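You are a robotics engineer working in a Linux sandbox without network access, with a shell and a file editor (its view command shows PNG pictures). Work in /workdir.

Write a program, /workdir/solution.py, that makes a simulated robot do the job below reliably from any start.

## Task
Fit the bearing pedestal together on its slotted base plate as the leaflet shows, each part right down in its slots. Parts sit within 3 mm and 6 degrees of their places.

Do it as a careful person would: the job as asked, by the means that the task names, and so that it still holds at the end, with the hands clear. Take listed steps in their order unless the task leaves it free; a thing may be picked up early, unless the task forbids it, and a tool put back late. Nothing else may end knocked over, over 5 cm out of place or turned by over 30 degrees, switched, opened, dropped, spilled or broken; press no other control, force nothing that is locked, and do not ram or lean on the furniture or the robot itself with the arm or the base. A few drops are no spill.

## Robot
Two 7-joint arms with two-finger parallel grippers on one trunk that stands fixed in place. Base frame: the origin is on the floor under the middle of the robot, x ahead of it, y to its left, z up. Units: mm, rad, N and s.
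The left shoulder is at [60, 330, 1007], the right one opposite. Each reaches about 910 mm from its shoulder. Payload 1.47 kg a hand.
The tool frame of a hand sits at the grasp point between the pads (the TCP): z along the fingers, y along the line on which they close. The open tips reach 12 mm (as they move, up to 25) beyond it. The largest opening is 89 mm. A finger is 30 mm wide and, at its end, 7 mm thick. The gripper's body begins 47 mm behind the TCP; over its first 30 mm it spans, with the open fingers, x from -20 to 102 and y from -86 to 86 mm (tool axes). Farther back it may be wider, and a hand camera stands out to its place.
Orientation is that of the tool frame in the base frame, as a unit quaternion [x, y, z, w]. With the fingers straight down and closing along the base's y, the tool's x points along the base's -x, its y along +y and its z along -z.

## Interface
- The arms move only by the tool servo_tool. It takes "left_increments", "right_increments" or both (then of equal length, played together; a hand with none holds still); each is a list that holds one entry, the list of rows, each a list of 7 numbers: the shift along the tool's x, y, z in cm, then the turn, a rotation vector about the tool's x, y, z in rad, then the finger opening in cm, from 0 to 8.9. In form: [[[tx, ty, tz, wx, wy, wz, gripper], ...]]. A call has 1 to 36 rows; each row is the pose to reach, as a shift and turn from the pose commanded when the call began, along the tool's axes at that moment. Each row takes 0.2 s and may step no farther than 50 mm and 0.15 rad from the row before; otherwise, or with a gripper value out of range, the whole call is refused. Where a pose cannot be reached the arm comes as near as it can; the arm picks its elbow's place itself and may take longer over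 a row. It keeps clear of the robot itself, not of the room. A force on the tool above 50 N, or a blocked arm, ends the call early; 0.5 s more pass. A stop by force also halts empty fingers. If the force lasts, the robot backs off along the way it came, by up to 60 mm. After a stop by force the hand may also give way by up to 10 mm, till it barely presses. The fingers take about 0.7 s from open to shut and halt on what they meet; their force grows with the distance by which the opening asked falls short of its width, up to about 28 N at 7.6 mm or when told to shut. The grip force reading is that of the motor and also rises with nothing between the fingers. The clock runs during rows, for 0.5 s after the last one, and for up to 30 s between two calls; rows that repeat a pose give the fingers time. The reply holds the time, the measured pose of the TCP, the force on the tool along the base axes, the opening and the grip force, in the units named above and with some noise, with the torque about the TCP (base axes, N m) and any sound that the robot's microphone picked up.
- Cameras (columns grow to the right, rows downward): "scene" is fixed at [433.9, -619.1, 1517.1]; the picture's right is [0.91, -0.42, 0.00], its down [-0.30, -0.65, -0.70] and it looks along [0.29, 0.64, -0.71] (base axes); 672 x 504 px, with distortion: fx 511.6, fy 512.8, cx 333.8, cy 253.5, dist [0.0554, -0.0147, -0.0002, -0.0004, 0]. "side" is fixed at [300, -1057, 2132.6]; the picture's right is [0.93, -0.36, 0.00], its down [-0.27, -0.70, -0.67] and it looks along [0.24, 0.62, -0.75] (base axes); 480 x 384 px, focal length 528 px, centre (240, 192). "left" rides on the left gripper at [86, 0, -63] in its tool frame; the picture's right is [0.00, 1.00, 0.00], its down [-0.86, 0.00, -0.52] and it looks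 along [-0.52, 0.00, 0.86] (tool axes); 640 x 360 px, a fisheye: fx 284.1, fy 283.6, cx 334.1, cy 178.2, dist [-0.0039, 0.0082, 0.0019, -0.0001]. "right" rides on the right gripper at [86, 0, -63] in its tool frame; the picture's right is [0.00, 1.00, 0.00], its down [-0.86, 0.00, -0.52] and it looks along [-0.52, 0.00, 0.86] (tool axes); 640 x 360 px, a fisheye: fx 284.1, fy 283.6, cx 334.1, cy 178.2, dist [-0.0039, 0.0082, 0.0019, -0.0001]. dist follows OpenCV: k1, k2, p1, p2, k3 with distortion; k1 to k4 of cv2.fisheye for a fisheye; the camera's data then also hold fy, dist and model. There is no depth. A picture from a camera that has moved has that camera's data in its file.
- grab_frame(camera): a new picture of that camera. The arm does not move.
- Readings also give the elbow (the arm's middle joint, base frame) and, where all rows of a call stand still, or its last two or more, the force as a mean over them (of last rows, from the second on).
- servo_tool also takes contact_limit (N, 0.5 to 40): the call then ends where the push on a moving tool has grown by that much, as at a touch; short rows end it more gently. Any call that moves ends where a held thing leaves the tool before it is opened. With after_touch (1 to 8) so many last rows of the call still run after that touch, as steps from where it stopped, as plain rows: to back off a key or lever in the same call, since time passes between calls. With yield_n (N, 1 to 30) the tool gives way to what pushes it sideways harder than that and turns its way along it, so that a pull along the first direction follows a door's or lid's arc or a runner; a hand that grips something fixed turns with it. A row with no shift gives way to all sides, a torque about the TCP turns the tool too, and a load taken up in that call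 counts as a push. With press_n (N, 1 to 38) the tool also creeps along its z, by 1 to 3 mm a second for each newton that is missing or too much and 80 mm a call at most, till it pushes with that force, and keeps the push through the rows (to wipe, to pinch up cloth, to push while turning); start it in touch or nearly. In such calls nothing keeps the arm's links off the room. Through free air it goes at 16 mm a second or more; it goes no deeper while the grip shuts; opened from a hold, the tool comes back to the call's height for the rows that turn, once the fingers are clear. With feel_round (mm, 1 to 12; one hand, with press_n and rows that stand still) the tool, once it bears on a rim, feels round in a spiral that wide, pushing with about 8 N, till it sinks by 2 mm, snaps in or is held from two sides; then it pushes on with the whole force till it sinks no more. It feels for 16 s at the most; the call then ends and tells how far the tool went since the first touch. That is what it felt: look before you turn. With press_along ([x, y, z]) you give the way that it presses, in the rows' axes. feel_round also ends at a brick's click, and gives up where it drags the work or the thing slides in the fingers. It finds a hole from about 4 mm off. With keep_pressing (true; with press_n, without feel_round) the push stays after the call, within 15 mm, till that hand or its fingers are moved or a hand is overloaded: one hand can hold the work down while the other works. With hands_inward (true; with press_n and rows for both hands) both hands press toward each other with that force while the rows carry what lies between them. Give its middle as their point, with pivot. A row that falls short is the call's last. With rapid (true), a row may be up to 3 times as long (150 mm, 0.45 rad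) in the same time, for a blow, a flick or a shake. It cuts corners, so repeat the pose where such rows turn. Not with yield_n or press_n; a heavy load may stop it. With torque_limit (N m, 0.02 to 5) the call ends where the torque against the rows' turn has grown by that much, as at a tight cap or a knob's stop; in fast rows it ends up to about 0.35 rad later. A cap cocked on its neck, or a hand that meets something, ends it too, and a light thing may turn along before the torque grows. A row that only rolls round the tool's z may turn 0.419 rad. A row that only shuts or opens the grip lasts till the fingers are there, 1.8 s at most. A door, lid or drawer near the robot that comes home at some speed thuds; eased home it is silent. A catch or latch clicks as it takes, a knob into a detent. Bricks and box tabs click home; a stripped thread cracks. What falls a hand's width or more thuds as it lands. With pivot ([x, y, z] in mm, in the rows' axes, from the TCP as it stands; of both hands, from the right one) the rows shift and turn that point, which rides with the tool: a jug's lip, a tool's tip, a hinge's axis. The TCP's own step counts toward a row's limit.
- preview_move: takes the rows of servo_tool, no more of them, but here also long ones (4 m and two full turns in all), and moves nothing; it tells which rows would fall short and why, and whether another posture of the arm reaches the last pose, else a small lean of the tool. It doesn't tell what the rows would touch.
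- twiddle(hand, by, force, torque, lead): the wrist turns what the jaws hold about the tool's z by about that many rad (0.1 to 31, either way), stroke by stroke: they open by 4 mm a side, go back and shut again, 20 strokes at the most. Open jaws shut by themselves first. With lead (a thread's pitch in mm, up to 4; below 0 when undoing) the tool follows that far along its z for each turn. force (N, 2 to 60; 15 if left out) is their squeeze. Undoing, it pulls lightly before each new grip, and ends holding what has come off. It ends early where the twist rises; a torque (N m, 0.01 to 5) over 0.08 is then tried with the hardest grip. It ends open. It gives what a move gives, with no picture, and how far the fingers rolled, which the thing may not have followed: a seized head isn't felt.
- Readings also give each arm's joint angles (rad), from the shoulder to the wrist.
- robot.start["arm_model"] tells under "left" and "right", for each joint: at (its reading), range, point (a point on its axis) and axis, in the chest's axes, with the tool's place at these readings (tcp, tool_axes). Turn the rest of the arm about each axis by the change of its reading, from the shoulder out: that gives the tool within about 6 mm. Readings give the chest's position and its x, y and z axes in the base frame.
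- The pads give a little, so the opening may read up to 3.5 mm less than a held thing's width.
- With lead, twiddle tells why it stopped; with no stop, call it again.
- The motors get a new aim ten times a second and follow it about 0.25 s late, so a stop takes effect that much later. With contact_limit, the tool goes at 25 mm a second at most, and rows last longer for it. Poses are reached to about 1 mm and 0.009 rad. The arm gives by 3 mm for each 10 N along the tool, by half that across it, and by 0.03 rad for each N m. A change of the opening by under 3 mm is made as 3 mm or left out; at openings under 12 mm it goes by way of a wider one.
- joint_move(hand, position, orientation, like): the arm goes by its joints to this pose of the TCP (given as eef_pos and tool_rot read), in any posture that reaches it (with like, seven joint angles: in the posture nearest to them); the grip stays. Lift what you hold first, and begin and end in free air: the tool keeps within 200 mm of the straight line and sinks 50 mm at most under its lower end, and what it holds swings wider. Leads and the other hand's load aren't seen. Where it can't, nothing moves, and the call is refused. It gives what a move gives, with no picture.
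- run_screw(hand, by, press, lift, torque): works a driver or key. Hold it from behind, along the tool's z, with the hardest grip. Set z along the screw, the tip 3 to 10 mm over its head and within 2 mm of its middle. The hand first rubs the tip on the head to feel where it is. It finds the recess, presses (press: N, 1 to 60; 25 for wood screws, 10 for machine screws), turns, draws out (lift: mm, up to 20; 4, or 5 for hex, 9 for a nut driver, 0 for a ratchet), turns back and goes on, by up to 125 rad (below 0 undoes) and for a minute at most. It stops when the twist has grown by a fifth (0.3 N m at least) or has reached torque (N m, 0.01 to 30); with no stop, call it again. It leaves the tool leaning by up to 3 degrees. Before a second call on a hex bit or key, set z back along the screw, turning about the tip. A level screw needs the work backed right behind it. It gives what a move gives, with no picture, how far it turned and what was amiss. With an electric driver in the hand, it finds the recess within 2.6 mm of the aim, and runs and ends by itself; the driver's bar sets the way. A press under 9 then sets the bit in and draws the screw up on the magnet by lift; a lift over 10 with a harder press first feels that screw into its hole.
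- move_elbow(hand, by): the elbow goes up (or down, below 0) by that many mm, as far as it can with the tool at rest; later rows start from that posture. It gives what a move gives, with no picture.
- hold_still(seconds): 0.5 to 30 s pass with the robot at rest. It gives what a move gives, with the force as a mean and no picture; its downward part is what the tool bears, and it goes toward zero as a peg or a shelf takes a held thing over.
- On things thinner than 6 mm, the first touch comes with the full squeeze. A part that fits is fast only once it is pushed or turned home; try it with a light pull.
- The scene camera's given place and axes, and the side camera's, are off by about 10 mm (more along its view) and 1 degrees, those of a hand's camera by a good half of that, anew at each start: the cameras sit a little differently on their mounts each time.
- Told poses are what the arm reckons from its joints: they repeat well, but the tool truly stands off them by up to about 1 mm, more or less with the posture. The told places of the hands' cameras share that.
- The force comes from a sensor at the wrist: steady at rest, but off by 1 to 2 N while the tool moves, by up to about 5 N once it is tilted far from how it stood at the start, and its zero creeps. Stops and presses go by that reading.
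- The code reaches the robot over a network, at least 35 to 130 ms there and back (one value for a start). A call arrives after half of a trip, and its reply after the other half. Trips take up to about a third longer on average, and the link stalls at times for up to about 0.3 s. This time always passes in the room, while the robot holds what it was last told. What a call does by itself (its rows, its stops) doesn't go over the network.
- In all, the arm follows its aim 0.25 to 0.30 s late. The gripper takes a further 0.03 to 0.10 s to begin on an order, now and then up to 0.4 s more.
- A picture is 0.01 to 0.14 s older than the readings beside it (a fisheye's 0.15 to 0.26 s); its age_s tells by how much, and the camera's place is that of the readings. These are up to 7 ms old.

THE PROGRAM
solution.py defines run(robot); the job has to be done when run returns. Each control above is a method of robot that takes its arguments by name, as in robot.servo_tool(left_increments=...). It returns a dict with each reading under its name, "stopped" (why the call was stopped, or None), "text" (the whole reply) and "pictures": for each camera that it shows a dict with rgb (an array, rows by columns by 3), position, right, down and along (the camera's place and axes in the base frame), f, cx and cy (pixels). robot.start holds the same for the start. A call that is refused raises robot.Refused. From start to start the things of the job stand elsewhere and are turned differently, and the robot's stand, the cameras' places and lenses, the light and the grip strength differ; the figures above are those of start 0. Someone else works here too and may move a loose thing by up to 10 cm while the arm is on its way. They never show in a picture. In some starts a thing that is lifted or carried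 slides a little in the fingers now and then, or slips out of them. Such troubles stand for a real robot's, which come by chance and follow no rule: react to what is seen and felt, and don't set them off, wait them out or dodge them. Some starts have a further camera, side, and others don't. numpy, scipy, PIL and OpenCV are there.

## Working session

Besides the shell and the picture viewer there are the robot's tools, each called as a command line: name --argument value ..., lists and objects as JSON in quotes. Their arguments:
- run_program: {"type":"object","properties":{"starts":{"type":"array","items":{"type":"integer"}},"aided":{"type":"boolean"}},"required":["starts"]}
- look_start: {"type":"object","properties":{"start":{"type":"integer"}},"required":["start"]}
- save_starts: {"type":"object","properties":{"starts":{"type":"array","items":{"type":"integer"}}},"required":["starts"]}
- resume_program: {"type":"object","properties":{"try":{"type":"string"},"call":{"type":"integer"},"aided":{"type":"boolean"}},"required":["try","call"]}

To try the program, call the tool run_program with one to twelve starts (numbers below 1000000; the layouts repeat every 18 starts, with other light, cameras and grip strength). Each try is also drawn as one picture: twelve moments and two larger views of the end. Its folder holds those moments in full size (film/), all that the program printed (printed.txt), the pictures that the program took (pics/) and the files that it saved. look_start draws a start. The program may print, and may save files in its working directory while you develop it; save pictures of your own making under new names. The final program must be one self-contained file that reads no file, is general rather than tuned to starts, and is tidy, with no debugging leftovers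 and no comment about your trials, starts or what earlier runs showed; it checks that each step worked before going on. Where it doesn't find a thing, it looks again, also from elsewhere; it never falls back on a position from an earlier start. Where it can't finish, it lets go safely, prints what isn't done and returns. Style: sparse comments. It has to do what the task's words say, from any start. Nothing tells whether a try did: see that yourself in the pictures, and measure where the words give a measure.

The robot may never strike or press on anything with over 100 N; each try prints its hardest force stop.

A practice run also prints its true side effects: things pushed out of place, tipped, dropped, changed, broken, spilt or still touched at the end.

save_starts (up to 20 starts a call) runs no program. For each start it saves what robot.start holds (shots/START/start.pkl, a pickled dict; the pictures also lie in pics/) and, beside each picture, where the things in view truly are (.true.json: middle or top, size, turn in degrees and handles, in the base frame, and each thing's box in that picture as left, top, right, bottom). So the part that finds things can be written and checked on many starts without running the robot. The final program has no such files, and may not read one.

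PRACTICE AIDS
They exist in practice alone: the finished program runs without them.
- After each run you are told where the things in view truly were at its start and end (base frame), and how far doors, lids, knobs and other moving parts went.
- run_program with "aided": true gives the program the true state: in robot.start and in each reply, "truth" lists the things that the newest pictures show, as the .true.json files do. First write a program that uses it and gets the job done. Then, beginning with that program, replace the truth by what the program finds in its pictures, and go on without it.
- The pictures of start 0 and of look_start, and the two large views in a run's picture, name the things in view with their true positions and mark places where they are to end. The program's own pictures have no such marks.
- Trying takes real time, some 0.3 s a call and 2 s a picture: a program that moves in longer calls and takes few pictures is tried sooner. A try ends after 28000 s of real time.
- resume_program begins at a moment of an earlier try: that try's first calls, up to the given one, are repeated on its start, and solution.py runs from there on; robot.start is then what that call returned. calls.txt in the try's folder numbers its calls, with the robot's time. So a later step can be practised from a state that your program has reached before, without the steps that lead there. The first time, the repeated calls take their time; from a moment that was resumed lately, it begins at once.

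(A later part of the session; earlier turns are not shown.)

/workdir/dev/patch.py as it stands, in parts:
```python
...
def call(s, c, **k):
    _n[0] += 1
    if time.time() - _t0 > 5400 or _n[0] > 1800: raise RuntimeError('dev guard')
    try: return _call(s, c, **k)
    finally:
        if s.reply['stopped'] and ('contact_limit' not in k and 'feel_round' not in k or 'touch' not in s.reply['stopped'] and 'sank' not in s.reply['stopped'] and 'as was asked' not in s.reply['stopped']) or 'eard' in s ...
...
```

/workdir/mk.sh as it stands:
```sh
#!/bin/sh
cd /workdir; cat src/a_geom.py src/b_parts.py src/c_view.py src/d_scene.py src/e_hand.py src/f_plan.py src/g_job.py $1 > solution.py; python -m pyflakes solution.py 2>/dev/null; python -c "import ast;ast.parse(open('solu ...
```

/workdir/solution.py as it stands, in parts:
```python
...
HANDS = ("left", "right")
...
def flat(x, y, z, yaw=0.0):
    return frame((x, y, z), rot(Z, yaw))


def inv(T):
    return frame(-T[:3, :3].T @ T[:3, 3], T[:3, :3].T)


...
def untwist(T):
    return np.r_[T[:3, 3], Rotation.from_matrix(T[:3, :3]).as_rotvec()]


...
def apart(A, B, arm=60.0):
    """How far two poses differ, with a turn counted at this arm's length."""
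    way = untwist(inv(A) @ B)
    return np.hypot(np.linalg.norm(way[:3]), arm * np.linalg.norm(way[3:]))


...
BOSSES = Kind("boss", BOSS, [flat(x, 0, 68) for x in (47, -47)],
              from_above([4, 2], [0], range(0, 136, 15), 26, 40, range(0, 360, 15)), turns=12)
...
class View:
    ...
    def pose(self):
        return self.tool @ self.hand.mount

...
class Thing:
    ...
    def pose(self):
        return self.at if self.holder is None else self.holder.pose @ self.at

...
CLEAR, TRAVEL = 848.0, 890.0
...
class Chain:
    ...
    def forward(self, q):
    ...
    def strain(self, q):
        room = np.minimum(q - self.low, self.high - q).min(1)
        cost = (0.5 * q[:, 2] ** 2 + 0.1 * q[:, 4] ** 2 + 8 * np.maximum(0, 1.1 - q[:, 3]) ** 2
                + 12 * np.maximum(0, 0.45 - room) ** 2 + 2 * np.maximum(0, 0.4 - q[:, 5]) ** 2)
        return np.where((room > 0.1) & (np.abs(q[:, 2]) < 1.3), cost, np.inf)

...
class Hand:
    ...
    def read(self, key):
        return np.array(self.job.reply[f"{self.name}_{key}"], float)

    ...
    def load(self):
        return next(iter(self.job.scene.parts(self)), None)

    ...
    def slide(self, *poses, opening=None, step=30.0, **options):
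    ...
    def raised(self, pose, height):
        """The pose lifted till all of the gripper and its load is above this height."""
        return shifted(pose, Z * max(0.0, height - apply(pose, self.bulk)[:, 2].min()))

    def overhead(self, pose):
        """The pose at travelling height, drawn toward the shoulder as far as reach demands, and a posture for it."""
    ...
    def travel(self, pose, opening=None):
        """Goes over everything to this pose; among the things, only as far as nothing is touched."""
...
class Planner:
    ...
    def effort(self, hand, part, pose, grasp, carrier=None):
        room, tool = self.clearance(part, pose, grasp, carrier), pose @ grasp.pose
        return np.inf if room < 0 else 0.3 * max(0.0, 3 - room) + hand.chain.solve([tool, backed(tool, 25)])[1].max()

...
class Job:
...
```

```bash
cd /workdir; for s in 51 52 56; do echo == $s; grep -v "^      " runs/027_start$s/log.txt | grep -B6 -A14 "TROUBLE" | cut -c1-230; done
```

```text
== 51
[425]     locate base plate 0.74 772 [-0.11 -0.09 -0.19 -0.04  0.03 -0.01] 0.74 772 
[427]     touch [-0.04  0.35  0.92] [ 0.5 -0.1  0.3]
[429]     pressed True [-0.04  0.35  0.92] [ 0.4 -0.1  0.5]
[433]     locate base plate 0.71 1026 [ 0.06  0.07  0.05  0.   -0.07  0.03] 0.71 1026 
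[433] take_hold left boss [818.5 403.8 746.9] yaw -0.0 up [-0.1  0. ] grasp [-4.82  0.   31.45] [ 0.26 -0.   -0.97] 26 0.79 goal [537.1  69.8 816. ] yaw -22.7 up [-0.1  0.2]
[439]     locate boss 0.82 67 [ 0.27 -0.16  0.06 -0.03  0.19  0.  ] 0.82 67 
[444] TROUBLE the fingers did not get a boss
[474] seek boss 8
[474] candidates ->  | 0.87 201 [828. 463. 752.]  | 0.51 174 [833. 467. 753.]  | 0.44 160 [834. 465. 753.]  | 0.43 167 [827. 464. 753.]
[474] seek -> [828.  463.2 746.6] yaw 0.0 up [-0.1 -0.1] None
[474] review -> 
[474] take_hold left boss [828.  463.2 746.6] yaw 0.0 up [-0.1 -0.1] grasp [-6.48 -1.74 32.63] [ 0.48  0.13 -0.87] 26 1.57 goal [536.8  69.6 816. ] yaw 97.3 up [ 0.2 -0. ]
[480]     locate boss 0.86 70 [-0.16 -0.33  0.1   0.1   0.05 -0.  ] 0.86 70 
[483] take_hold -> True 24.10 [ 0.5  -0.18  0.06  0.11 -0.    0.15] [ 0.5 -0.4  0.3]
[485] seat left boss [47.  0. 68.] yaw -60.0 up [-0.  0.]
[489]     held 0.84 44 [ 0.15  0.11 -0.08 -0.03  0.07  0.  ] 0.00 0 [0. 0. 0. 0. 0. 0.]
[489]     locate base plate 0.83 843 [-0.28 -0.15  0.18  0.08  0.12  0.02] 0.83 843 
[492]     held 0.91 43 [ 0.13  0.05 -0.17 -0.   -0.02  0.  ] 0.00 0 [0. 0. 0. 0. 0. 0.]
[492]     locate base plate 0.82 817 [ 0.03 -0.04  0.01  0.04  0.02 -0.03] 0.82 817 
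[494]     touch [-0.1  -0.21  0.25] [ 0.1  0.  -0.4]
[496]     pressed True [-0.23 -0.4   0.25] [ 0.2  0.1 -0.2]
== 52
[431]     touch [0.57 0.04 6.25] [ 0.5 -0.4 -1.3]
[432]     felt [ 0.37  0.14 -0.35] stopped in row 2 (left hand): it sank and bears again, or is held from two sides; the commanded pose is now the measured one
[434]     pressed True [ 1.03  0.27 -0.15] [ 0.4  0.2 -0.2]
[438]     locate base plate 0.83 1213 [-0.18 -0.06  0.21  0.07  0.01  0.01] 0.83 1213 
[438] take_hold left boss [459.7 -39.6 747. ] yaw 120.0 up [0. 0.] grasp [ 0.   0.  28.4] [ 0.  0. -1.] 26 0.00 goal [585.9  82.3 816.1] yaw 66.9 up [-0.  0.]
[444]     locate boss 0.85 66 [-0.    0.3   0.12  0.06  0.03 -0.  ] 0.85 66 
[449] TROUBLE the fingers did not get a boss
[479] seek boss 8
[479] candidates ->  | 0.74 153 [406. -10. 752.]  | 0.47 169 [401.  -8. 752.]  | 0.39 161 [404.  -9. 753.]  | 0.35 153 [404.  -8. 753.]
[479] seek -> [406.5  -9.5 746.8] yaw 0.0 up [-0.1 -0. ] None
[479] review -> 
[479] take_hold right boss [406.5  -9.5 746.8] yaw 0.0 up [-0.1 -0. ] grasp [ 0.   0.  28.4] [ 0.  0. -1.] 26 0.00 goal [586.   81.9 816.3] yaw -143.0 up [ 0.1 -0. ]
[484]     locate boss 0.95 66 [-0.06  0.01  0.04 -0.1  -0.    0.  ] 0.95 66 
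[487] take_hold -> True 25.50 [ 0.07 -0.    0.12  0.03 -0.23  0.08] [-1.1  0.7 -0.8]
[489] seat right boss [47.  0. 68.] yaw 120.0 up [ 0. -0.]
[493]     held 0.96 45 [ 0.29  0.18 -0.24 -0.04 -0.07  0.  ] 0.00 0 [0. 0. 0. 0. 0. 0.]
[493]     locate base plate 0.80 1182 [-0.17  0.11 -0.25  0.   -0.05 -0.01] 0.80 1182 
[496]     held 0.84 45 [ 0.2   0.02 -0.17  0.    0.04  0.  ] 0.00 0 [0. 0. 0. 0. 0. 0.]
[496]     locate base plate 0.82 1151 [-0.14 -0.07  0.05 -0.01  0.02 -0.01] 0.82 1151 
[498]     touch [-0.56  0.51  0.29] [-0.6  1.1 -0.2]
[500]     pressed True [-1.18  0.85  0.3 ] [-1.3  0.7 -0.1]
== 56
[468]     felt [0.95 0.46 0.24] stopped in row 2 (left hand): it sank and bears again, or is held from two sides; the commanded pose is now the measured one
[470]     pressed True [0.51 0.52 0.24] [-0.1  0.   0.2]
[474]     locate base plate 0.72 1197 [ 0.22 -0.15 -0.07 -0.1   0.07 -0.05] 0.72 1197 
[474] take_hold right boss [447.9 160.4 746.7] yaw 0.0 up [0. 0.] grasp [ 0.   0.  28.4] [ 0.  0. -1.] 26 0.00 goal [537.2  76.8 815.7] yaw 130.9 up [ 0.1 -0.2]
[476]     split [ 414.4 -189.3  972.1] yaw 8.7 up [ 0.1 -0.1] 165.37 890.01 676.50
[482]     locate boss 0.96 67 [ 0.78 -0.37  0.22  0.03 -0.03 -0.  ] 0.96 67 
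[487] TROUBLE the fingers did not get a boss
[488]     split [ 414.3 -189.7  972.4] yaw 8.7 up [-0.   0.3] 165.96 890.30 676.97
[519] seek boss 8
[519] candidates ->  | 0.73 198 [470. 216. 752.]
[519] seek -> [469.8 216.  746.8] yaw -0.0 up [0.  0.1] None
[519] review -> 
[519] take_hold left boss [469.8 216.  746.8] yaw -0.0 up [0.  0.1] grasp [ 0.   0.  28.4] [ 0.  0. -1.] 26 0.00 goal [537.2  76.9 815.4] yaw 160.9 up [-0.  -0.2]
[525]     locate boss 0.92 65 [ 0.06  0.11  0.19  0.08  0.11 -0.  ] 0.92 65 
[528] take_hold -> True 26.00 [ 0.2  -0.13  0.05 -0.34 -0.02 -0.27] [ 0.  -0.1  0.6]
[530] seat left boss [47.  0. 68.] yaw 0.0 up [ 0. -0.]
[534]     held 0.93 45 [ 0.23  0.1  -0.11 -0.02  0.1   0.  ] 0.00 0 [0. 0. 0. 0. 0. 0.]
[534]     locate base plate 0.73 1116 [ 0.06  0.03  0.76  0.03 -0.02  0.11] 0.73 1116 
[537]     held 0.87 45 [ 0.17  0.01 -0.16 -0.01  0.09  0.  ] 0.00 0 [0. 0. 0. 0. 0. 0.]
[537]     locate base plate 0.75 1086 [-0.37  0.31  0.07  0.02  0.02  0.01] 0.75 1086 
[539]     touch [-0.04  0.07  5.13] [ 0.3 -0.1 -0.6]
```

```bash
cd /workdir; ls runs/027_start57 | head; grep -v "^      " runs/027_start57/log.txt | awk '/take_hold .* boss/{c++} c>=1 && c<3' | cut -c1-220 | head -70; sed -n '660,695p' runs/027_start57/calls.txt | cut -c1-400
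```

```text
calls.txt
film
film.png
log.txt
pics
printed.txt
solution.py
views.pkl
[67] take_hold left boss [540.2 205.6 755.6] yaw -0.0 up [0.1 0.1] grasp [ 0.   0.  28.4] [ 0.  0. -1.] 26 0.00 goal [500. -80. 747.] yaw -30.0 up [0. 0.]
[68]     split [ 464.3 -200.4  974.1] yaw -84.6 up [ 7.2 -6.5] 165.27 890.03 692.09
[75]     locate boss 0.75 65 [ 0.16 -0.06  0.03 -0.01  0.08  0.  ] 0.75 65 
[78] take_hold -> True 24.10 [ 0.49  0.06  0.38 -0.04  0.12  0.1 ] [-0.3  0.3  0.5]
[82]   !! servo_tool stopped in row 3 (left hand): the held thing left the tool; the commanded pose is now the measured one ['heard: thud']
[82] TROUBLE a boss slipped out of the fingers
[111] seek boss 8
[111] candidates ->  | 0.51 232 [498. -51. 752.]  | 0.51 231 [499. -49. 753.]  | 0.50 231 [499. -49. 753.]  | 0.50 231 [499. -49. 753.]
[130] candidates ->  | 0.60 320 [498. -50. 751.]  | 0.60 320 [498. -50. 751.]  | 0.60 315 [498. -50. 751.]  | 0.59 321 [498. -50. 751.]
[130] look_closer -> boss [498.1 -55.5 751.3] yaw -0.6 up [ 23.8 -52.1]
[130] seek -> [498.1 -55.5 751.3] yaw -0.6 up [ 23.8 -52.1] None
[130] review -> 
[130] park top plate
[130] take_hold left top plate [461.4 353.3 759.2] yaw 124.2 up [  0.  -23.3] grasp [ 0.  0. 17.] [ 0.  0. -1.] 58 1.20 goal [560. 620. 748.] yaw 180.0 up [0. 0.]
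[137]     locate top plate 0.85 352 [-0.19  0.06 -0.82  0.93 -0.5  -0.02] 0.85 352 
[140] take_hold -> True 58.10 [-0.13  0.07 -0.34 -0.04  0.17 -0.17] [0.3 1.  0.4]
[147]     held 0.80 309 [ 0.38  0.22 -0.99  0.    0.25 -0.1 ] 0.00 0 [0. 0. 0. 0. 0. 0.]
[150]     parked [-0.08  0.48  0.73]
[152] drag large board [-20. -10.   0.] [712.9 439.4 757.9] yaw -80.4 up [-0.1 -0. ]
[152] take_hold left web [720.8 440.7 757.9] yaw -80.4 up [-0.1 -0. ] grasp [ 0.    0.   35.89] [ 0.  0. -1.] 5 0.00 goal [700.8 430.7 757.9] yaw -80.4 up [-0.1 -0. ]
[158]     locate large board 0.79 756 [ 0.09 -0.17  0.54  0.01 -0.   -0.04] 0.79 756 
[161] take_hold -> True 5.00 [ 0.06 -0.1   0.05 -0.12  0.02  0.1 ] [0.  0.5 0.8]
[164]     dragged [3.7 3.8 3.6] [-0.1  -0.14 -0.04] [2.59 3.44 4.05]
[171]     locate large board 0.73 747 [-0.13  0.35  0.49  0.2  -0.15 -0.17] 0.73 747 
[171] drag -> [693.6 430.5 758.9] yaw -80.8 up [0.1 0.2]
[171] take_hold left web [701.5 431.8 759. ] yaw -80.8 up [0.1 0.2] grasp [ 0.    0.   53.89] [ 0.  0. -1.] 5 0.00 goal [582.  138.5 746.6] yaw -97.6 up [ 0.1 -0.2]
[176]     locate large board 0.78 767 [-0.36  0.21  0.87  0.28  0.13  0.2 ] 0.78 767 
[179] take_hold -> True 5.00 [-0.1   0.34  0.92  0.02 -0.14  0.24] [-0.3  0.4  0.5]
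[181] seat left web [  0. -19.   0.] yaw 180.0 up [0. 0.]
[185]     held 0.56 154 [ 0.    0.02  0.   -0.25 -0.    0.12] 0.00 0 [0. 0. 0. 0. 0. 0.]
[185]     locate base plate 0.85 402 [ 0.97 -0.95  1.44 -0.02  0.01  0.06] 0.85 402 
[189]     held 0.64 154 [ 0.   -0.08  0.   -0.07 -0.    0.07] 0.00 0 [0. 0. 0. 0. 0. 0.]
[189]     locate base plate 0.83 325 [ 0.12 -0.29  0.38 -0.05 -0.02 -0.02] 0.83 325 
[191]     touch [-0.15  0.27  1.47] [-0.7  0.8 -1.4]
[193]     pressed True [-0.17  0.37  1.47] [-0.1  0.8 -2.6]
[196]     caught [-5.35  3.24] -1.00
[200]     locate base plate 0.82 620 [ 0.26  0.22 -0.13  0.05  0.03 -0.03] 0.82 620 
[200] drag base plate [-35. -35.   0.] [564.3 142.2 748.3] yaw 82.4 up [-0.1  0.2]
[200] take_hold left web [583.2 139.7 748.3] yaw -97.6 up [ 0.1 -0.2] grasp [ 0.    0.   35.89] [ 0.  0. -1.] 5 0.00 goal [548.2 104.7 748.3] yaw -97.6 up [ 0.1 -0.2]
[204]     locate base plate 0.82 593 [-0.25  0.08  0.17  0.04 -0.02 -0.03] 0.82 593 
[207] take_hold -> True 5.00 [-0.26 -0.3  -0.52 -0.11  0.27 -0.06] [1.3 0.  0.4]
[210]     dragged [6.3 7.4 1.6] [-0.04 -0.19 -0.09] [5.63 6.01 2.48]
[217]     locate base plate 0.83 581 [ 1.71 -0.39 -0.15  0.08  0.02 -0.02] 0.83 581 
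[217] drag -> [530.1 108.9 748.3] yaw 82.3 up [-0.   0.1]
[217] take_hold left web [750.9 440.4 760.3] yaw -80.6 up [0.  0.5] grasp [ 0.    0.   53.89] [ 0.  0. -1.] 5 0.00 goal [511.3 111.4 748.4] yaw 82.3 up [-0.   0.1]
[222]     locate large board 0.77 616 [ 0.24 -0.17 -0.93 -0.34 -0.04 -0.15] 0.77 616 
[225] take_hold -> True 5.00 [ 0.38  0.06  0.38  0.07 -0.03  0.14] [-0.2  0.4  0.8]
[227] seat left web [ 0. 19.  0.] yaw 0.0 up [-0.  0.]
[231]     held 0.42 154 [ 0.    0.09 -0.    0.85  0.    0.11] 0.00 0 [0. 0. 0. 0. 0. 0.]
[231]     locate base plate 0.77 647 [-0.04  0.13 -0.06  0.07 -0.03  0.02] 0.77 647 
[234]     held 0.39 155 [ 0.   -0.41  0.    0.15 -0.   -0.12] 0.00 0 [0. 0. 0. 0. 0. 0.]
[234]     locate base plate 0.76 425 [ 0.07 -0.06  0.28  0.    0.02  0.01] 0.76 425 
[236]     touch [ 0.48 -0.02 15.92] [-0.3  0.9 -1.6]
[237]     felt [ 0.4   0.6  15.72] None
[239]     pressed True [ 0.64  0.38 15.62] [ 0.2 -0.3 -1.8]
[242]     caught [-3.6   3.34] 0.01
[246]     locate base plate 0.83 720 [-0.06  0.07 -0.2  -0.08 -0.03  0.05] 0.83 720 
[264]     inspect web [0.75 0.51 0.37]
[264]     inspect web [0.68 0.47 0.34]
[264] take_hold right gusset [ 702.6 -208.1  756.7] yaw -1.1 up [-0.1 -0.1] grasp [ 2.    0.   37.89] [ 0.  0. -1.] 5 0.17 goal [493.2 137.8 748.3] yaw 172.4 up [ 0. -0.]
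[270]     locate small board 0.84 766 [-0.59  0.24  0.74 -0.02  0.04 -0.06] 0.84 766 
[273] take_hold -> True 5.30 [-0.34 -0.2   0.05 -0.03  0.2   0.22] [0.1 0.8 0.7]
[275] seat right gusset [24. 40.  0.] yaw 90.0 up [ 0. -0.]
[279]     held 0.76 25 [ 0.    0.15  0.   -0.12 -0.    0.02] 0.00 0 [0. 0. 0. 0. 0. 0.]
[279]     locate base plate 0.76 912 [-0.93  0.67 -0.91  0.01  0.07  0.01] 0.76 912 
[283]     held 0.84 25 [-0.    0.11 -0.   -0.14 -0.    0.01] 0.00 0 [0. 0. 0. 0. 0. 0.]
[283]     locate base plate 0.78 567 [ 0.31 -0.11  0.15  0.01  0.09 -0.03] 0.78 567 
[285]     touch [-0.98 -0.11  5.83] [ 1.6  1.4 -1.4]
[286]     felt [-0.18  0.54  3.38] stopped in row 2 (right hand): it sank and bears again, or is held from two sides; the commanded pose is now the measured one
[287]     touch [-0.15  0.34  3.38] [ 0.3 -0.1  0.5]
660 1224.4 s joint_move
661 1225.6 s servo_tool
662 1228.2 s servo_tool
663 1229.2 s hold_still
664 1229.3 s grab_frame
665 1230.4 s servo_tool
666 1233.5 s servo_tool
667 1235.3 s servo_tool
668 1236.9 s servo_tool
669 1238.9 s servo_tool
670 1241.0 s joint_move
671 1243.5 s joint_move
672 1245.9 s servo_tool
673 1246.9 s hold_still
674 1247.0 s grab_frame
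675 1254.0 s joint_move
676 1255.4 s servo_tool
677 1256.4 s hold_still
678 1256.5 s grab_frame
679 1258.2 s joint_move
680 1259.2 s hold_still
681 1259.2 s grab_frame
682 1263.1 s joint_move
683 1264.2 s hold_still
684 1264.2 s grab_frame
685 1268.2 s joint_move
686 1269.1 s joint_move
687 1270.8 s joint_move
688 1271.9 s hold_still
689 1272.0 s grab_frame
690 1279.0 s joint_move
691 1280.3 s servo_tool
692 1281.4 s hold_still
693 1281.4 s grab_frame
694 1283.1 s joint_move
695 1284.1 s hold_still
```

View /workdir/runs/027_start57/film.png

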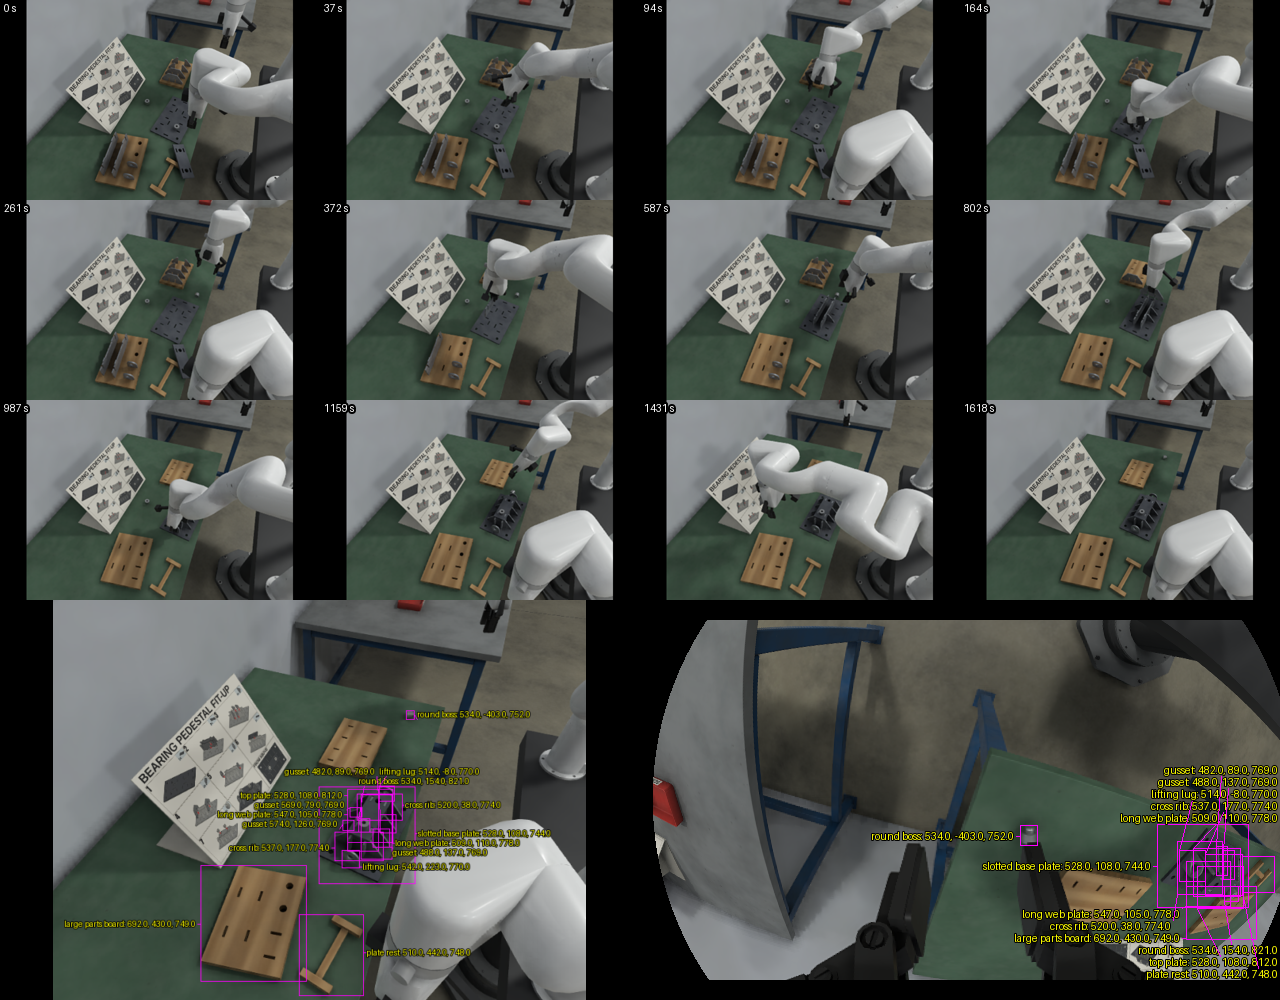

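```bash
cd /workdir; cat dev/d1.py; grep -v "^      " runs/027_start57/log.txt | sed -n '/^\[6[2-5][0-9]\]/p' | cut -c1-220; grep -h "refused" runs/0[12]*/printed.txt | sort | uniq -c; grep -l "refused" runs/*/printed.txt
```

```text
exec(open('/workdir/dev/lay.py').read()); exec(open('/workdir/src/g_job.py').read())
import os
class R: Refused=ValueError
def replay(run):
    """job + the views of a run, each with the believed state at that time"""
    k=int(run.split('start')[1]); r=R(); r.start=pickle.load(open(f'/workdir/shots/{k%18}/start.pkl','rb')); j=Job(r); V=[]
    pics=sorted(p for p in glob.glob(f'/workdir/runs/{run}/pics/*.png') if not os.path.basename(p).startswith('000'))
    f=open(f'/workdir/runs/{run}/views.pkl','rb'); recs=[]
    while True:
        try: recs.append(pickle.load(f))
        except EOFError: break
    pics=[p for p in pics]; P={}
    for p in pics:
        m=json.load(open(p[:-4]+'.json')); P.setdefault(tuple(np.round(m['position'],1)),[]).append(p)
    for rec in recs:
        n,name,pic,tcp,op,mount,things,poses,outline=rec[:9]
        c=P[tuple(np.round(pic['position'],1))]; path=c.pop(0) if len(c)>1 else c[0]
        pic['rgb']=cv2.imread(path)[...,::-1].copy(); h=j.hands[name=='right']; h.mount=mount
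        v=View(pic,tcp,op,h); v.n,v.name,v.things,v.poses,v.outline,v.path=n,name,things,poses,outline,path; v.truth=rec[9] if len(rec)>9 else None; V.append(v)
    return j,V
def restore(j,v):
    S=j.scene; S.outline=v.outline; by={t.name:t for t in S.things[:6]}|{h.name:h for h in j.hands}
    j.reply=dict(j.reply)
    for h,T in zip(j.hands,v.poses): j.reply[h.name+'_eef_pos']=T[:3,3]; j.reply[h.name+'_tool_rot']=Rotation.from_matrix(T[:3,:3]).as_quat()
    for t,(at,holder) in zip(S.things,v.things): t.at,t.holder=at,by[holder] if holder else None
    return S
[628] candidates ->  | 0.55 302 [525. -60. 751.]  | 0.55 292 [525. -60. 751.]  | 0.54 301 [525. -60. 751.]  | 0.54 299 [525. -60. 751.]
[628] look_closer -> boss [523.1 -65.6 751.2] yaw -21.5 up [ 47.8 -31.7]
[628] park boss
[628] nudge -> left False [497.6 -38.3 765.4] yaw -142.1 up [0. 0.] 3.00 [ 23.37 -29.97   0.  ]
[635]     nudged False [ 21.52 -27.6    0.  ] [ 23.77 -29.84   0.4 ] [0.  0.3 0.2]
[637]     split [450.6 235.8 972.7] yaw 10.3 up [ 0.2 -0.6] 130.00 890.97 687.39
[658] candidates ->  | 0.69 216 [546. -72. 752.]  | 0.43 221 [546. -71. 753.]  | 0.42 220 [548. -65. 753.]  | 0.62 13 [571. 104. 761.]
[658] look_closer -> boss [545.7 -77.6 752.3] yaw -93.8 up [-57.3  -0. ]
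[658] take_hold right boss [545.7 -77.6 752.3] yaw -93.8 up [-57.3  -0. ] grasp [-16.95   0.    24.8 ] [ 0.97  0.   -0.26] 26 4.93 goal [521.4  60.7 815. ] yaw -7.1 up [-0.1 -0.1]
      1 Not finished: joint_move was refused: it found no way there; nothing moved. Still to fit: boss.
      1 Not finished: joint_move was refused: it found no way there; nothing moved. Still to fit: gusset, rib, lug, top plate, boss.
      1 Not finished: joint_move was refused: it found no way there; nothing moved. Still to fit: rib, lug, top plate, boss.
     29 joint_move was refused: it found no way there; nothing moved; looking again
runs/022_start12/printed.txt
runs/023_start1/printed.txt
runs/023_start4/printed.txt
runs/023_start9/printed.txt
runs/027_start57/printed.txt
```

```bash
cd /workdir; ./mk.sh dev/patch.py; cat >> solution.py <<'EOF'

def run(robot):
    job = Job(robot); f = open('/workdir/runs/027_start57/views.pkl', 'rb'); recs = []
    while True:
        try: recs.append(pickle.load(f))
        except EOFError: break
    r = [r for r in recs if r[0] <= 669][-1]; S = job.scene; S.outline = r[8]
    by = {t.name: t for t in S.things[:6]}
    for t, (at, holder) in zip(S.things, r[6]): t.at, t.holder = (at, by.get(holder)) if holder not in HANDS else (None, None)
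    hand = job.hands[1]
    g = min(BOSSES.grasps, key=lambda g: np.linalg.norm(g.pose[:3, 3] - [-16.95, 0, 24.8]) + 10 * np.linalg.norm(g.pose[:3, 2] - [0.97, 0, -0.26]))
    boss = [b for b in S.bosses if b.holder is None][0]
    boss.at, boss.holder, hand.grasp = inv(g.pose), hand, g
    print('now', hand.pose[:3, 3], hand.read('joint angles'), hand.read('elbow'), job.hands[0].pose[:3, 3])
    for yaw in range(-7, 353, 30):
        tool = flat(521.4, 60.7, 815, np.radians(yaw)) @ g.pose
        try: pose, q = hand.overhead(hand.raised(tool, CLEAR))
        except Trouble as e: print(yaw, e); continue
        T, pts, ax = hand.chain.forward(q[None])
        print(yaw, 'pose', pose[:3, 3], pose[:3, 2], 'q', q, hand.chain.strain(q[None]), 'effort', job.planner.effort(hand, boss, tool @ inv(g.pose), g), 'pts', pts[0].round().tolist())
        row = [*(untwist(inv(hand.pose) @ pose) / [10, 10, 10, 1, 1, 1]).tolist(), 0]
        try: print('   ', robot.preview_move(right_increments=[[row]])['text'])
        except robot.Refused as e: print('   refused', e)
    print(hand.chain.low, hand.chain.high, hand.chain.points)
EOF
```

```text
2097 solution.py
```

resume_program --try "027_start57" --call 669 --aided true

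```text
start 57: the program ran to its end; ended at 1240 s after 10 calls; force stops 0; side effects: bp boss1 is still touched; picture: runs/028_start57/film.png
truly, at the start (base frame, mm): slotted base plate middle [564.0, 142.0, 744.0], turned -98.0 degrees; long web plate middle [770.0, 449.0, 788.0], turned -80.0 degrees; cross rib middle [666.0, -95.0, 784.0], turned -1.0 degrees; lifting lug middle [649.0, 509.0, 780.0], turned 10.0 degrees; round boss middle [745.0, 102.0, 752.0], turned 23.0 degrees; long web plate middle [721.0, 440.0, 788.0], turned -80.0 degrees; cross rib middle [665.0, -147.0, 784.0], turned -1.0 degrees; lifting lug middle [657.0, 460.0, 780.0], turned 10.0 degrees; round boss middle [540.0, 205.0, 760.0], turned -36.0 degrees; gusset middle [708.0, -207.0, 779.0], turned -1.0 degrees; gusset middle [707.0, -267.0, 779.0], turned -1.0 degrees; gusset middle [621.0, -206.0, 779.0], turned 179.0 degrees; gusset middle [620.0, -266.0, 779.0], turned 179.0 degrees; top plate middle [463.0, 354.0, 755.0], turned 124.0 degrees; plate rest middle [510.0, 442.0, 748.0], turned -100.0 degrees; small parts board middle [665.0, -187.0, 749.0], turned -91.0 degrees
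truly, at the end (base frame, mm): slotted base plate middle [528.0, 108.0, 744.0], turned -97.0 degrees; long web plate middle [509.0, 110.0, 778.0], turned 83.0 degrees; cross rib middle [537.0, 177.0, 774.0], turned 173.0 degrees; lifting lug middle [542.0, 223.0, 770.0], turned -7.0 degrees; round boss middle [534.0, 154.0, 821.0], turned 16.0 degrees; long web plate middle [547.0, 105.0, 778.0], turned -97.0 degrees; cross rib middle [520.0, 38.0, 774.0], turned 173.0 degrees; lifting lug middle [514.0, -8.0, 770.0], turned -7.0 degrees; round boss middle [547.0, -72.0, 903.0], turned -8.0 degrees; gusset middle [488.0, 137.0, 769.0], turned 173.0 degrees; gusset middle [574.0, 126.0, 769.0], turned -7.0 degrees; gusset middle [482.0, 89.0, 769.0], turned 173.0 degrees; gusset middle [569.0, 79.0, 769.0], turned -7.0 degrees; top plate middle [528.0, 108.0, 812.0], turned -97.0 degrees; small parts board middle [664.0, -187.0, 749.0], turned -91.0 degrees; plate rest middle [510.0, 442.0, 748.0], turned -100.0 degrees
79799296398 pts [[60.0, -330.0, 1007.0], [60.0, -330.0, 1007.0], [233.0, -291.0, 1240.0], [272.0, -278.0, 1209.0], [564.0, -184.0, 1037.0], [564.0, -184.0, 1037.0], [585.0, -88.0, 963.0]]
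    right hand would fall short: row 1 (row 1: the arm is stretched; short by 74.0 mm and 1.955 rad; another posture of the arm reaches the last pose)
143 pose [511.52  31.74 923.83] [-0.77  0.58 -0.26] q [ 0.13  1.06  0.33  1.    0.79  1.88 -2.15] [0.2] effort inf pts [[60.0, -330.0, 1007.0], [60.0, -330.0, 1007.0], [313.0, -297.0, 1151.0], [335.0, -277.0, 1107.0], [655.0, -156.0, 1028.0], [655.0, -156.0, 1028.0], [627.0, -55.0, 963.0]]
    right hand would fall short: row 1 (row 1: the arm is stretched; short by 68.0 mm and 1.641 rad; another posture of the arm reaches the last pose)
173 pose [421.81 -35.95 923.83] [-0.96  0.12 -0.26] q [ 0.27  1.01  0.19  1.01  0.56  2.25 -2.46] [0.11] effort inf pts [[60.0, -330.0, 1007.0], [60.0, -330.0, 1007.0], [299.0, -264.0, 1163.0], [323.0, -247.0, 1120.0], [637.0, -111.0, 1045.0], [637.0, -111.0, 1045.0], [565.0, -54.0, 963.0]]
    right hand would fall short: row 1 (row 1: the arm is stretched; short by 66.0 mm and 0.942 rad; another posture of the arm reaches the last pose)
203 the right arm can't get there
233 the right arm can't get there
263 pose [410.81 -21.51 923.83] [-0.12 -0.96 -0.26] q [ 1.09  1.08 -0.18  0.87 -0.54  2.34  2.47] [0.46] effort inf pts [[60.0, -330.0, 1007.0], [60.0, -330.0, 1007.0], [179.0, -100.0, 1145.0], [199.0, -83.0, 1099.0], [391.0, 206.0, 1045.0], [391.0, 206.0, 1045.0], [428.0, 122.0, 963.0]]
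    every row is in reach
293 pose [477.49  43.   923.83] [ 0.38 -0.89 -0.26] q [ 1.27  1.06 -0.31  0.99 -0.76  1.95  2.19] [0.2] effort inf pts [[60.0, -330.0, 1007.0], [60.0, -330.0, 1007.0], [137.0, -87.0, 1151.0], [159.0, -68.0, 1108.0], [332.0, 228.0, 1030.0], [332.0, 228.0, 1030.0], [421.0, 176.0, 963.0]]
    every row is in reach
323 pose [507.86  70.9  923.83] [ 0.77 -0.58 -0.26] q [ 1.44  0.75 -0.43  1.57 -1.02  1.37  2.22] [0.2] effort 0.35512945355886527 pts [[60.0, -330.0, 1007.0], [60.0, -330.0, 1007.0], [86.0, -132.0, 1221.0], [112.0, -100.0, 1189.0], [290.0, 159.0, 1032.0], [290.0, 159.0, 1032.0], [392.0, 158.0, 963.0]]
    every row is in reach
[-3.05 -2.02 -3.05 -0.05 -3.05 -1.66 -3.05] [3.05 2.06 3.05 3.16 3.05 3.11 3.05] [[  59.9 -330.  1007.1]
 [  59.9 -330.  1007.1]
 [  50.1 -448.6 1274.8]
 [  93.1 -421.7 1288.3]
 [ 374.8 -212.3 1297.5]
 [ 374.8 -212.3 1297.5]
 [ 432.5 -163.  1200.4]]
```

```bash
cd /workdir; head -12 runs/028_start57/printed.txt | cut -c1-420
```

```text
now [549.5 -53.2 920.4] [ 0.67  0.49 -0.1   1.5  -0.15  1.33  2.34] [ 208.2 -218.9 1241. ] [ 380.2  540.  1030. ]
-7 pose [504.58  62.77 923.83] [ 0.96 -0.12 -0.26] q [ 1.05  0.37 -0.01  2.09 -1.72  1.11  2.44] [0.3] effort 0.31978050232343697 pts [[60.0, -330.0, 1007.0], [60.0, -330.0, 1007.0], [112.0, -238.0, 1280.0], [137.0, -196.0, 1261.0], [277.0, 41.0, 1044.0], [277.0, 41.0, 1044.0], [361.0, 80.0, 963.0]]
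    every row is in reach
23 pose [505.8   54.08 923.83] [ 0.89  0.38 -0.26] q [ 0.13  0.24  0.71  2.33 -2.52  0.83  2.65] [0.91] effort 1.9505380451771293 pts [[60.0, -330.0, 1007.0], [60.0, -330.0, 1007.0], [129.0, -321.0, 1292.0], [163.0, -282.0, 1282.0], [316.0, -66.0, 1052.0], [316.0, -66.0, 1052.0], [373.0, -2.0, 963.0]]
    every row is in reach
53 pose [503.53  40.75 923.83] [ 0.58  0.77 -0.26] q [ 0.53  0.15  0.09  2.36  2.68  0.71 -2.88] [1.61] effort 4.3245197068963535 pts [[60.0, -330.0, 1007.0], [60.0, -330.0, 1007.0], [98.0, -308.0, 1297.0], [141.0, -278.0, 1289.0], [356.0, -123.0, 1059.0], [356.0, -123.0, 1059.0], [416.0, -75.0, 963.0]]
    every row is in reach
83 pose [519.33  43.88 923.83] [ 0.12  0.96 -0.26] q [ 0.39  0.33 -0.01  2.15  1.82  1.05 -2.47] [0.33] effort 0.4024941920968049 pts [[60.0, -330.0, 1007.0], [60.0, -330.0, 1007.0], [148.0, -293.0, 1284.0], [194.0, -275.0, 1267.0], [445.0, -172.0, 1045.0], [445.0, -172.0, 1045.0], [502.0, -100.0, 963.0]]
    right hand would fall short: row 1 (row 1: joint 7 at its end (1 is at the shoulder); short by 55.0 mm and 1.71 rad; another posture of the arm reaches the last pose)
113 pose [528.02  45.1  923.83] [-0.38  0.89 -0.26] q [ 0.22  0.65  0.08  1.66  1.26  1.45 -2.3 ] [0.16] effort 0.1627479799296398 pts [[60.0, -330.0, 1007.0], [60.0, -330.0, 1007.0], [233.0, -291.0, 1240.0], [272.0, -278.0, 1209.0], [564.0, -184.0, 1037.0], [564.0, -184.0, 1037.0], [585.0, -88.0, 963.0]]
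    right hand would fall short: row 1 (row 1: the arm is stretched; short by 74.0 mm and 1.955 rad; another posture of the arm reaches the last pose)
143 pose [511.52  31.74 923.83] [-0.77  0.58 -0.26] q [ 0.13  1.06  0.33  1.    0.79  1.88 -2.15] [0.2] effort inf pts [[60.0, -330.0, 1007.0], [60.0, -330.0, 1007.0], [313.0, -297.0, 1151.0], [335.0, -277.0, 1107.0], [655.0, -156.0, 1028.0], [655.0, -156.0, 1028.0], [627.0, -55.0, 963.0]]
```

```bash
cd /workdir; ./mk.sh dev/patch.py; cat >> solution.py <<'EOF'

def run(robot):
    job = Job(robot)
    hand = job.hands[1]
    g = min(BOSSES.grasps, key=lambda g: np.linalg.norm(g.pose[:3, 3] - [-16.95, 0, 24.8]) + 10 * np.linalg.norm(g.pose[:3, 2] - [0.97, 0, -0.26]))
    boss = job.scene.bosses[0]
    boss.at, boss.holder, hand.grasp = inv(g.pose), hand, g
    hand.order = 0.0
    def jm(pose, q):
        try:
            job.call("joint_move", hand=hand.name, position=pose[:3, 3].tolist(), orientation=Rotation.from_matrix(pose[:3, :3]).as_quat().tolist(), **({} if q is None else dict(like=q.tolist())))
            hand.aim = pose
            return 'ok ' + str(hand.read('joint angles')) + str(hand.read('elbow'))
        except Trouble as e: return str(e)
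    start, q0 = hand.pose, hand.read('joint angles')
    for x, y, yaw in [(521, 60, -7), (541, 60, -7), (561, 60, -7), (581, 60, -7), (601, 60, -7), (521, 0, -7), (521, -60, -7), (521, 120, -7), (521, 60, -22), (521, 60, -37), (521, 60, 23), (521, 60, 83)]:
        tool = flat(x, y, 815, np.radians(yaw)) @ g.pose
        pose, q = hand.overhead(hand.raised(tool, CLEAR))
        T, pts, ax = hand.chain.forward(q[None])
        r = jm(pose, q)
        print(x, y, yaw, 'q', q, 'elbow', pts[0, 3].round(), 'wrist', pts[0, 4].round(), r)
        if not r.startswith('ok'):
            r = jm(pose, None); print('     no like:', r)
        if r.startswith('ok'): print('     back', jm(start, q0))
    tool = flat(521, 60, 815, np.radians(-7)) @ g.pose
    pose, q = hand.overhead(hand.raised(tool, CLEAR))
    print(hand.slide(pose), hand.pose - pose, hand.read('joint angles'), hand.read('elbow'))
    print(jm(start, q0))
EOF
```

```text
2097 solution.py
```

resume_program --try "027_start57" --call 669 --aided true

```text
start 57: the program ran to its end; ended at 1302 s after 26 calls; force stops 0; side effects: bp boss1 is still touched; picture: runs/029_start57/film.png
truly, at the start (base frame, mm): slotted base plate middle [564.0, 142.0, 744.0], turned -98.0 degrees; long web plate middle [770.0, 449.0, 788.0], turned -80.0 degrees; cross rib middle [666.0, -95.0, 784.0], turned -1.0 degrees; lifting lug middle [649.0, 509.0, 780.0], turned 10.0 degrees; round boss middle [745.0, 102.0, 752.0], turned 23.0 degrees; long web plate middle [721.0, 440.0, 788.0], turned -80.0 degrees; cross rib middle [665.0, -147.0, 784.0], turned -1.0 degrees; lifting lug middle [657.0, 460.0, 780.0], turned 10.0 degrees; round boss middle [540.0, 205.0, 760.0], turned -36.0 degrees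; gusset middle [708.0, -207.0, 779.0], turned -1.0 degrees; gusset middle [707.0, -267.0, 779.0], turned -1.0 degrees; gusset middle [621.0, -206.0, 779.0], turned 179.0 degrees; gusset middle [620.0, -266.0, 779.0], turned 179.0 degrees; top plate middle [463.0, 354.0, 755.0], turned 124.0 degrees; plate rest middle [510.0, 442.0, 748.0], turned -100.0 degrees; small parts board middle [665.0, -187.0, 749.0], turned -91.0 degrees
truly, at the end (base frame, mm): slotted base plate middle [528.0, 108.0, 744.0], turned -97.0 degrees; long web plate middle [509.0, 110.0, 778.0], turned 83.0 degrees; cross rib middle [537.0, 177.0, 774.0], turned 173.0 degrees; lifting lug middle [542.0, 223.0, 770.0], turned -7.0 degrees; round boss middle [534.0, 154.0, 821.0], turned 16.0 degrees; long web plate middle [547.0, 105.0, 778.0], turned -97.0 degrees; cross rib middle [520.0, 38.0, 774.0], turned 173.0 degrees; lifting lug middle [514.0, -8.0, 770.0], turned -7.0 degrees; round boss middle [549.0, -66.0, 899.0], turned -11.0 degrees; gusset middle [488.0, 137.0, 769.0], turned 173.0 degrees; gusset middle [574.0, 126.0, 769.0], turned -7.0 degrees; gusset middle [482.0, 89.0, 769.0], turned 173.0 degrees; gusset middle [569.0, 79.0, 769.0], turned -7.0 degrees; top plate middle [528.0, 108.0, 812.0], turned -97.0 degrees; small parts board middle [664.0, -187.0, 749.0], turned -91.0 degrees; plate rest middle [510.0, 442.0, 748.0], turned -100.0 degrees
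.99  2.42] elbow [ 156. -183. 1247.] wrist [ 336.   39. 1043.] ok [ 1.02  0.46 -0.11  1.97 -1.77  1.    2.42][ 155.9 -183.  1246.9]
     back ok [ 0.66  0.49 -0.09  1.51 -0.16  1.32  2.34][ 206.9 -221.1 1241.1]
601 60 -7 q [ 1.02  0.49 -0.15  1.91 -1.77  0.95  2.41] elbow [ 163. -177. 1241.] wrist [ 356.   39. 1042.] ok [ 1.05  0.49 -0.18  1.91 -1.76  0.94  2.4 ][ 160.  -174.8 1240.1]
     back ok [ 0.67  0.49 -0.1   1.51 -0.15  1.32  2.34][ 206.9 -220.  1241.1]
521 0 -7 q [ 0.88  0.24  0.09  2.28 -1.82  1.1   2.51] elbow [ 132. -235. 1280.] wrist [ 278.  -15. 1047.] ok [ 0.89  0.24  0.07  2.28 -1.83  1.1   2.51][ 132.1 -234.  1279.1]
     back ok [ 0.68  0.49 -0.1   1.5  -0.15  1.32  2.34][ 206.8 -219.1 1240.8]
521 -60 -7 q [ 0.68  0.11  0.19  2.44 -1.93  1.06  2.57] elbow [ 120. -269. 1292.] wrist [ 279.  -72. 1049.] ok [ 0.72  0.11  0.15  2.44 -1.92  1.05  2.57][ 118.  -268.1 1292.1]
     back ok [ 0.67  0.49 -0.1   1.5  -0.15  1.33  2.33][ 207.9 -219.1 1241. ]
521 120 -7 q [ 1.2   0.51 -0.12  1.89 -1.6   1.1   2.36] elbow [ 133. -157. 1238.] wrist [ 275.   96. 1040.] ok [ 1.2   0.51 -0.12  1.88 -1.6   1.11  2.36][ 134.1 -155.9 1237.1]
     back ok [ 0.65  0.49 -0.08  1.5  -0.16  1.33  2.34][ 209.1 -220.9 1241.2]
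521 60 -22 q [ 1.17  0.52 -0.07  1.87 -1.42  1.3   2.36] elbow [ 139. -156. 1235.] wrist [ 277.  101. 1040.] ok [ 1.16  0.52 -0.07  1.87 -1.42  1.3   2.35][ 139.  -156.1 1235.1]
     back ok [ 0.67  0.49 -0.1   1.5  -0.15  1.33  2.34][ 208.  -218.9 1241.1]
521 60 -37 q [ 1.44  0.75 -0.43  1.58 -1.02  1.37  2.22] elbow [ 112. -100. 1189.] wrist [ 290.  158. 1032.] ok [ 1.44  0.75 -0.43  1.58 -1.02  1.38  2.22][ 113.  -101.2 1188.8]
     back ok [ 0.68  0.49 -0.11  1.5  -0.15  1.33  2.33][ 207.  -218.1 1239.8]
521 60 23 q [ 0.11  0.24  0.72  2.34 -2.53  0.83  2.64] elbow [ 163. -283. 1282.] wrist [ 316.  -66. 1052.] ok [ 0.11  0.24  0.72  2.34 -2.52  0.84  2.64][ 164.  -283.  1281.9]
     back ok [ 0.67  0.49 -0.1   1.5  -0.15  1.33  2.34][ 207.  -219.1 1240.8]
521 60 83 q [ 0.4   0.33 -0.01  2.15  1.82  1.06 -2.47] elbow [ 193. -275. 1267.] wrist [ 445. -172. 1045.] joint_move was refused: it found no way there; nothing moved
     no like: joint_move was refused: it found no way there; nothing moved
None [[ 0.   -0.   -0.   -0.18]
 [-0.    0.   -0.    0.23]
 [-0.    0.   -0.    0.57]
 [ 0.    0.    0.    0.  ]] [ 1.18  0.37 -0.15  2.09 -1.69  1.07  2.44] [ 126.  -190.9 1261.9]
ok [ 0.69  0.49 -0.12  1.5  -0.14  1.33  2.33][ 207.  -218.1 1241.1]
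```

```bash
cd /workdir; cat runs/029_start57/printed.txt | cut -c1-300
```

```text
521 60 -7 q [ 1.05  0.37 -0.01  2.1  -1.72  1.11  2.44] elbow [ 137. -197. 1262.] wrist [ 277.   41. 1044.] ok [ 1.04  0.37 -0.    2.09 -1.72  1.11  2.44][ 138.  -197.1 1261.9]
     back ok [ 0.67  0.49 -0.1   1.5  -0.15  1.33  2.33][ 207.9 -219.  1240. ]
541 60 -7 q [ 1.04  0.39 -0.04  2.05 -1.74  1.07  2.43] elbow [ 143. -192. 1257.] wrist [ 296.   40. 1044.] ok [ 1.07  0.39 -0.08  2.06 -1.74  1.06  2.44][ 139.9 -191.1 1258. ]
     back ok [ 0.68  0.49 -0.11  1.5  -0.15  1.33  2.33][ 206.8 -218.9 1241. ]
561 60 -7 q [ 1.03  0.42 -0.07  2.01 -1.75  1.04  2.43] elbow [ 150. -188. 1253.] wrist [ 316.   40. 1043.] ok [ 1.03  0.43 -0.08  2.01 -1.75  1.03  2.42][ 149.9 -187.2 1252.1]
     back ok [ 0.66  0.49 -0.08  1.51 -0.16  1.32  2.34][ 208.  -221.9 1242. ]
581 60 -7 q [ 1.03  0.46 -0.11  1.96 -1.77  0.99  2.42] elbow [ 156. -183. 1247.] wrist [ 336.   39. 1043.] ok [ 1.02  0.46 -0.11  1.97 -1.77  1.    2.42][ 155.9 -183.  1246.9]
     back ok [ 0.66  0.49 -0.09  1.51 -0.16  1.32  2.34][ 206.9 -221.1 1241.1]
601 60 -7 q [ 1.02  0.49 -0.15  1.91 -1.77  0.95  2.41] elbow [ 163. -177. 1241.] wrist [ 356.   39. 1042.] ok [ 1.05  0.49 -0.18  1.91 -1.76  0.94  2.4 ][ 160.  -174.8 1240.1]
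     back ok [ 0.67  0.49 -0.1   1.51 -0.15  1.32  2.34][ 206.9 -220.  1241.1]
521 0 -7 q [ 0.88  0.24  0.09  2.28 -1.82  1.1   2.51] elbow [ 132. -235. 1280.] wrist [ 278.  -15. 1047.] ok [ 0.89  0.24  0.07  2.28 -1.83  1.1   2.51][ 132.1 -234.  1279.1]
     back ok [ 0.68  0.49 -0.1   1.5  -0.15  1.32  2.34][ 206.8 -219.1 1240.8]
521 -60 -7 q [ 0.68  0.11  0.19  2.44 -1.93  1.06  2.57] elbow [ 120. -269. 1292.] wrist [ 279.  -72. 1049.] ok [ 0.72  0.11  0.15  2.44 -1.92  1.05  2.57][ 118.  -268.1 1292.1]
     back ok [ 0.67  0.49 -0.1   1.5  -0.15  1.33  2.33][ 207.9 -219.1 1241. ]
521 120 -7 q [ 1.2   0.51 -0.12  1.89 -1.6   1.1   2.36] elbow [ 133. -157. 1238.] wrist [ 275.   96. 1040.] ok [ 1.2   0.51 -0.12  1.88 -1.6   1.11  2.36][ 134.1 -155.9 1237.1]
     back ok [ 0.65  0.49 -0.08  1.5  -0.16  1.33  2.34][ 209.1 -220.9 1241.2]
521 60 -22 q [ 1.17  0.52 -0.07  1.87 -1.42  1.3   2.36] elbow [ 139. -156. 1235.] wrist [ 277.  101. 1040.] ok [ 1.16  0.52 -0.07  1.87 -1.42  1.3   2.35][ 139.  -156.1 1235.1]
     back ok [ 0.67  0.49 -0.1   1.5  -0.15  1.33  2.34][ 208.  -218.9 1241.1]
521 60 -37 q [ 1.44  0.75 -0.43  1.58 -1.02  1.37  2.22] elbow [ 112. -100. 1189.] wrist [ 290.  158. 1032.] ok [ 1.44  0.75 -0.43  1.58 -1.02  1.38  2.22][ 113.  -101.2 1188.8]
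     back ok [ 0.68  0.49 -0.11  1.5  -0.15  1.33  2.33][ 207.  -218.1 1239.8]
521 60 23 q [ 0.11  0.24  0.72  2.34 -2.53  0.83  2.64] elbow [ 163. -283. 1282.] wrist [ 316.  -66. 1052.] ok [ 0.11  0.24  0.72  2.34 -2.52  0.84  2.64][ 164.  -283.  1281.9]
     back ok [ 0.67  0.49 -0.1   1.5  -0.15  1.33  2.34][ 207.  -219.1 1240.8]
521 60 83 q [ 0.4   0.33 -0.01  2.15  1.82  1.06 -2.47] elbow [ 193. -275. 1267.] wrist [ 445. -172. 1045.] joint_move was refused: it found no way there; nothing moved
     no like: joint_move was refused: it found no way there; nothing moved
None [[ 0.   -0.   -0.   -0.18]
 [-0.    0.   -0.    0.23]
 [-0.    0.   -0.    0.57]
 [ 0.    0.    0.    0.  ]] [ 1.18  0.37 -0.15  2.09 -1.69  1.07  2.44] [ 126.  -190.9 1261.9]
ok [ 0.69  0.49 -0.12  1.5  -0.14  1.33  2.33][ 207.  -218.1 1241.1]
```

```bash
cd /workdir; ./mk.sh dev/patch.py; cat >> solution.py <<'EOF'

def run(robot):
    job = Job(robot); f = open('/workdir/runs/027_start57/views.pkl', 'rb'); recs = []
    while True:
        try: recs.append(pickle.load(f))
        except EOFError: break
    r = [r for r in recs if r[0] >= 674][0]
    at = [a for a, h in r[6] if h == 'right'][0]
    hand = job.hands[1]
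    g = min(BOSSES.grasps, key=lambda g: apart(g.pose, inv(at)))
    print(g, inv(at), hand.pose)
    boss = job.scene.bosses[0]
    boss.at, boss.holder, hand.grasp = at, hand, g
    hand.order = 0.0
    _c = job.call
    def call(c, **k):
        try: r = _c(c, **k)
        except Trouble as e: print('REFUSED', k); raise
        print('ok', c, k if c == 'joint_move' else '', hand.read('joint angles')); return r
    job.call = call
    job.active = hand
    tool = flat(521.4, 60.7, 815, np.radians(-7.1)) @ inv(at)
    pose, q = hand.overhead(hand.raised(tool, CLEAR))
    print(pose, q, hand.chain.forward(q[None])[1].round())
    row = [*(untwist(inv(hand.pose) @ pose) / [10, 10, 10, 1, 1, 1]).tolist(), 0]
    print('   ', robot.preview_move(right_increments=[[row]])['text'])
    try: hand.travel(hand.raised(tool, CLEAR))
    except Trouble as e: print(e)
EOF
```

```text
2097 solution.py
```

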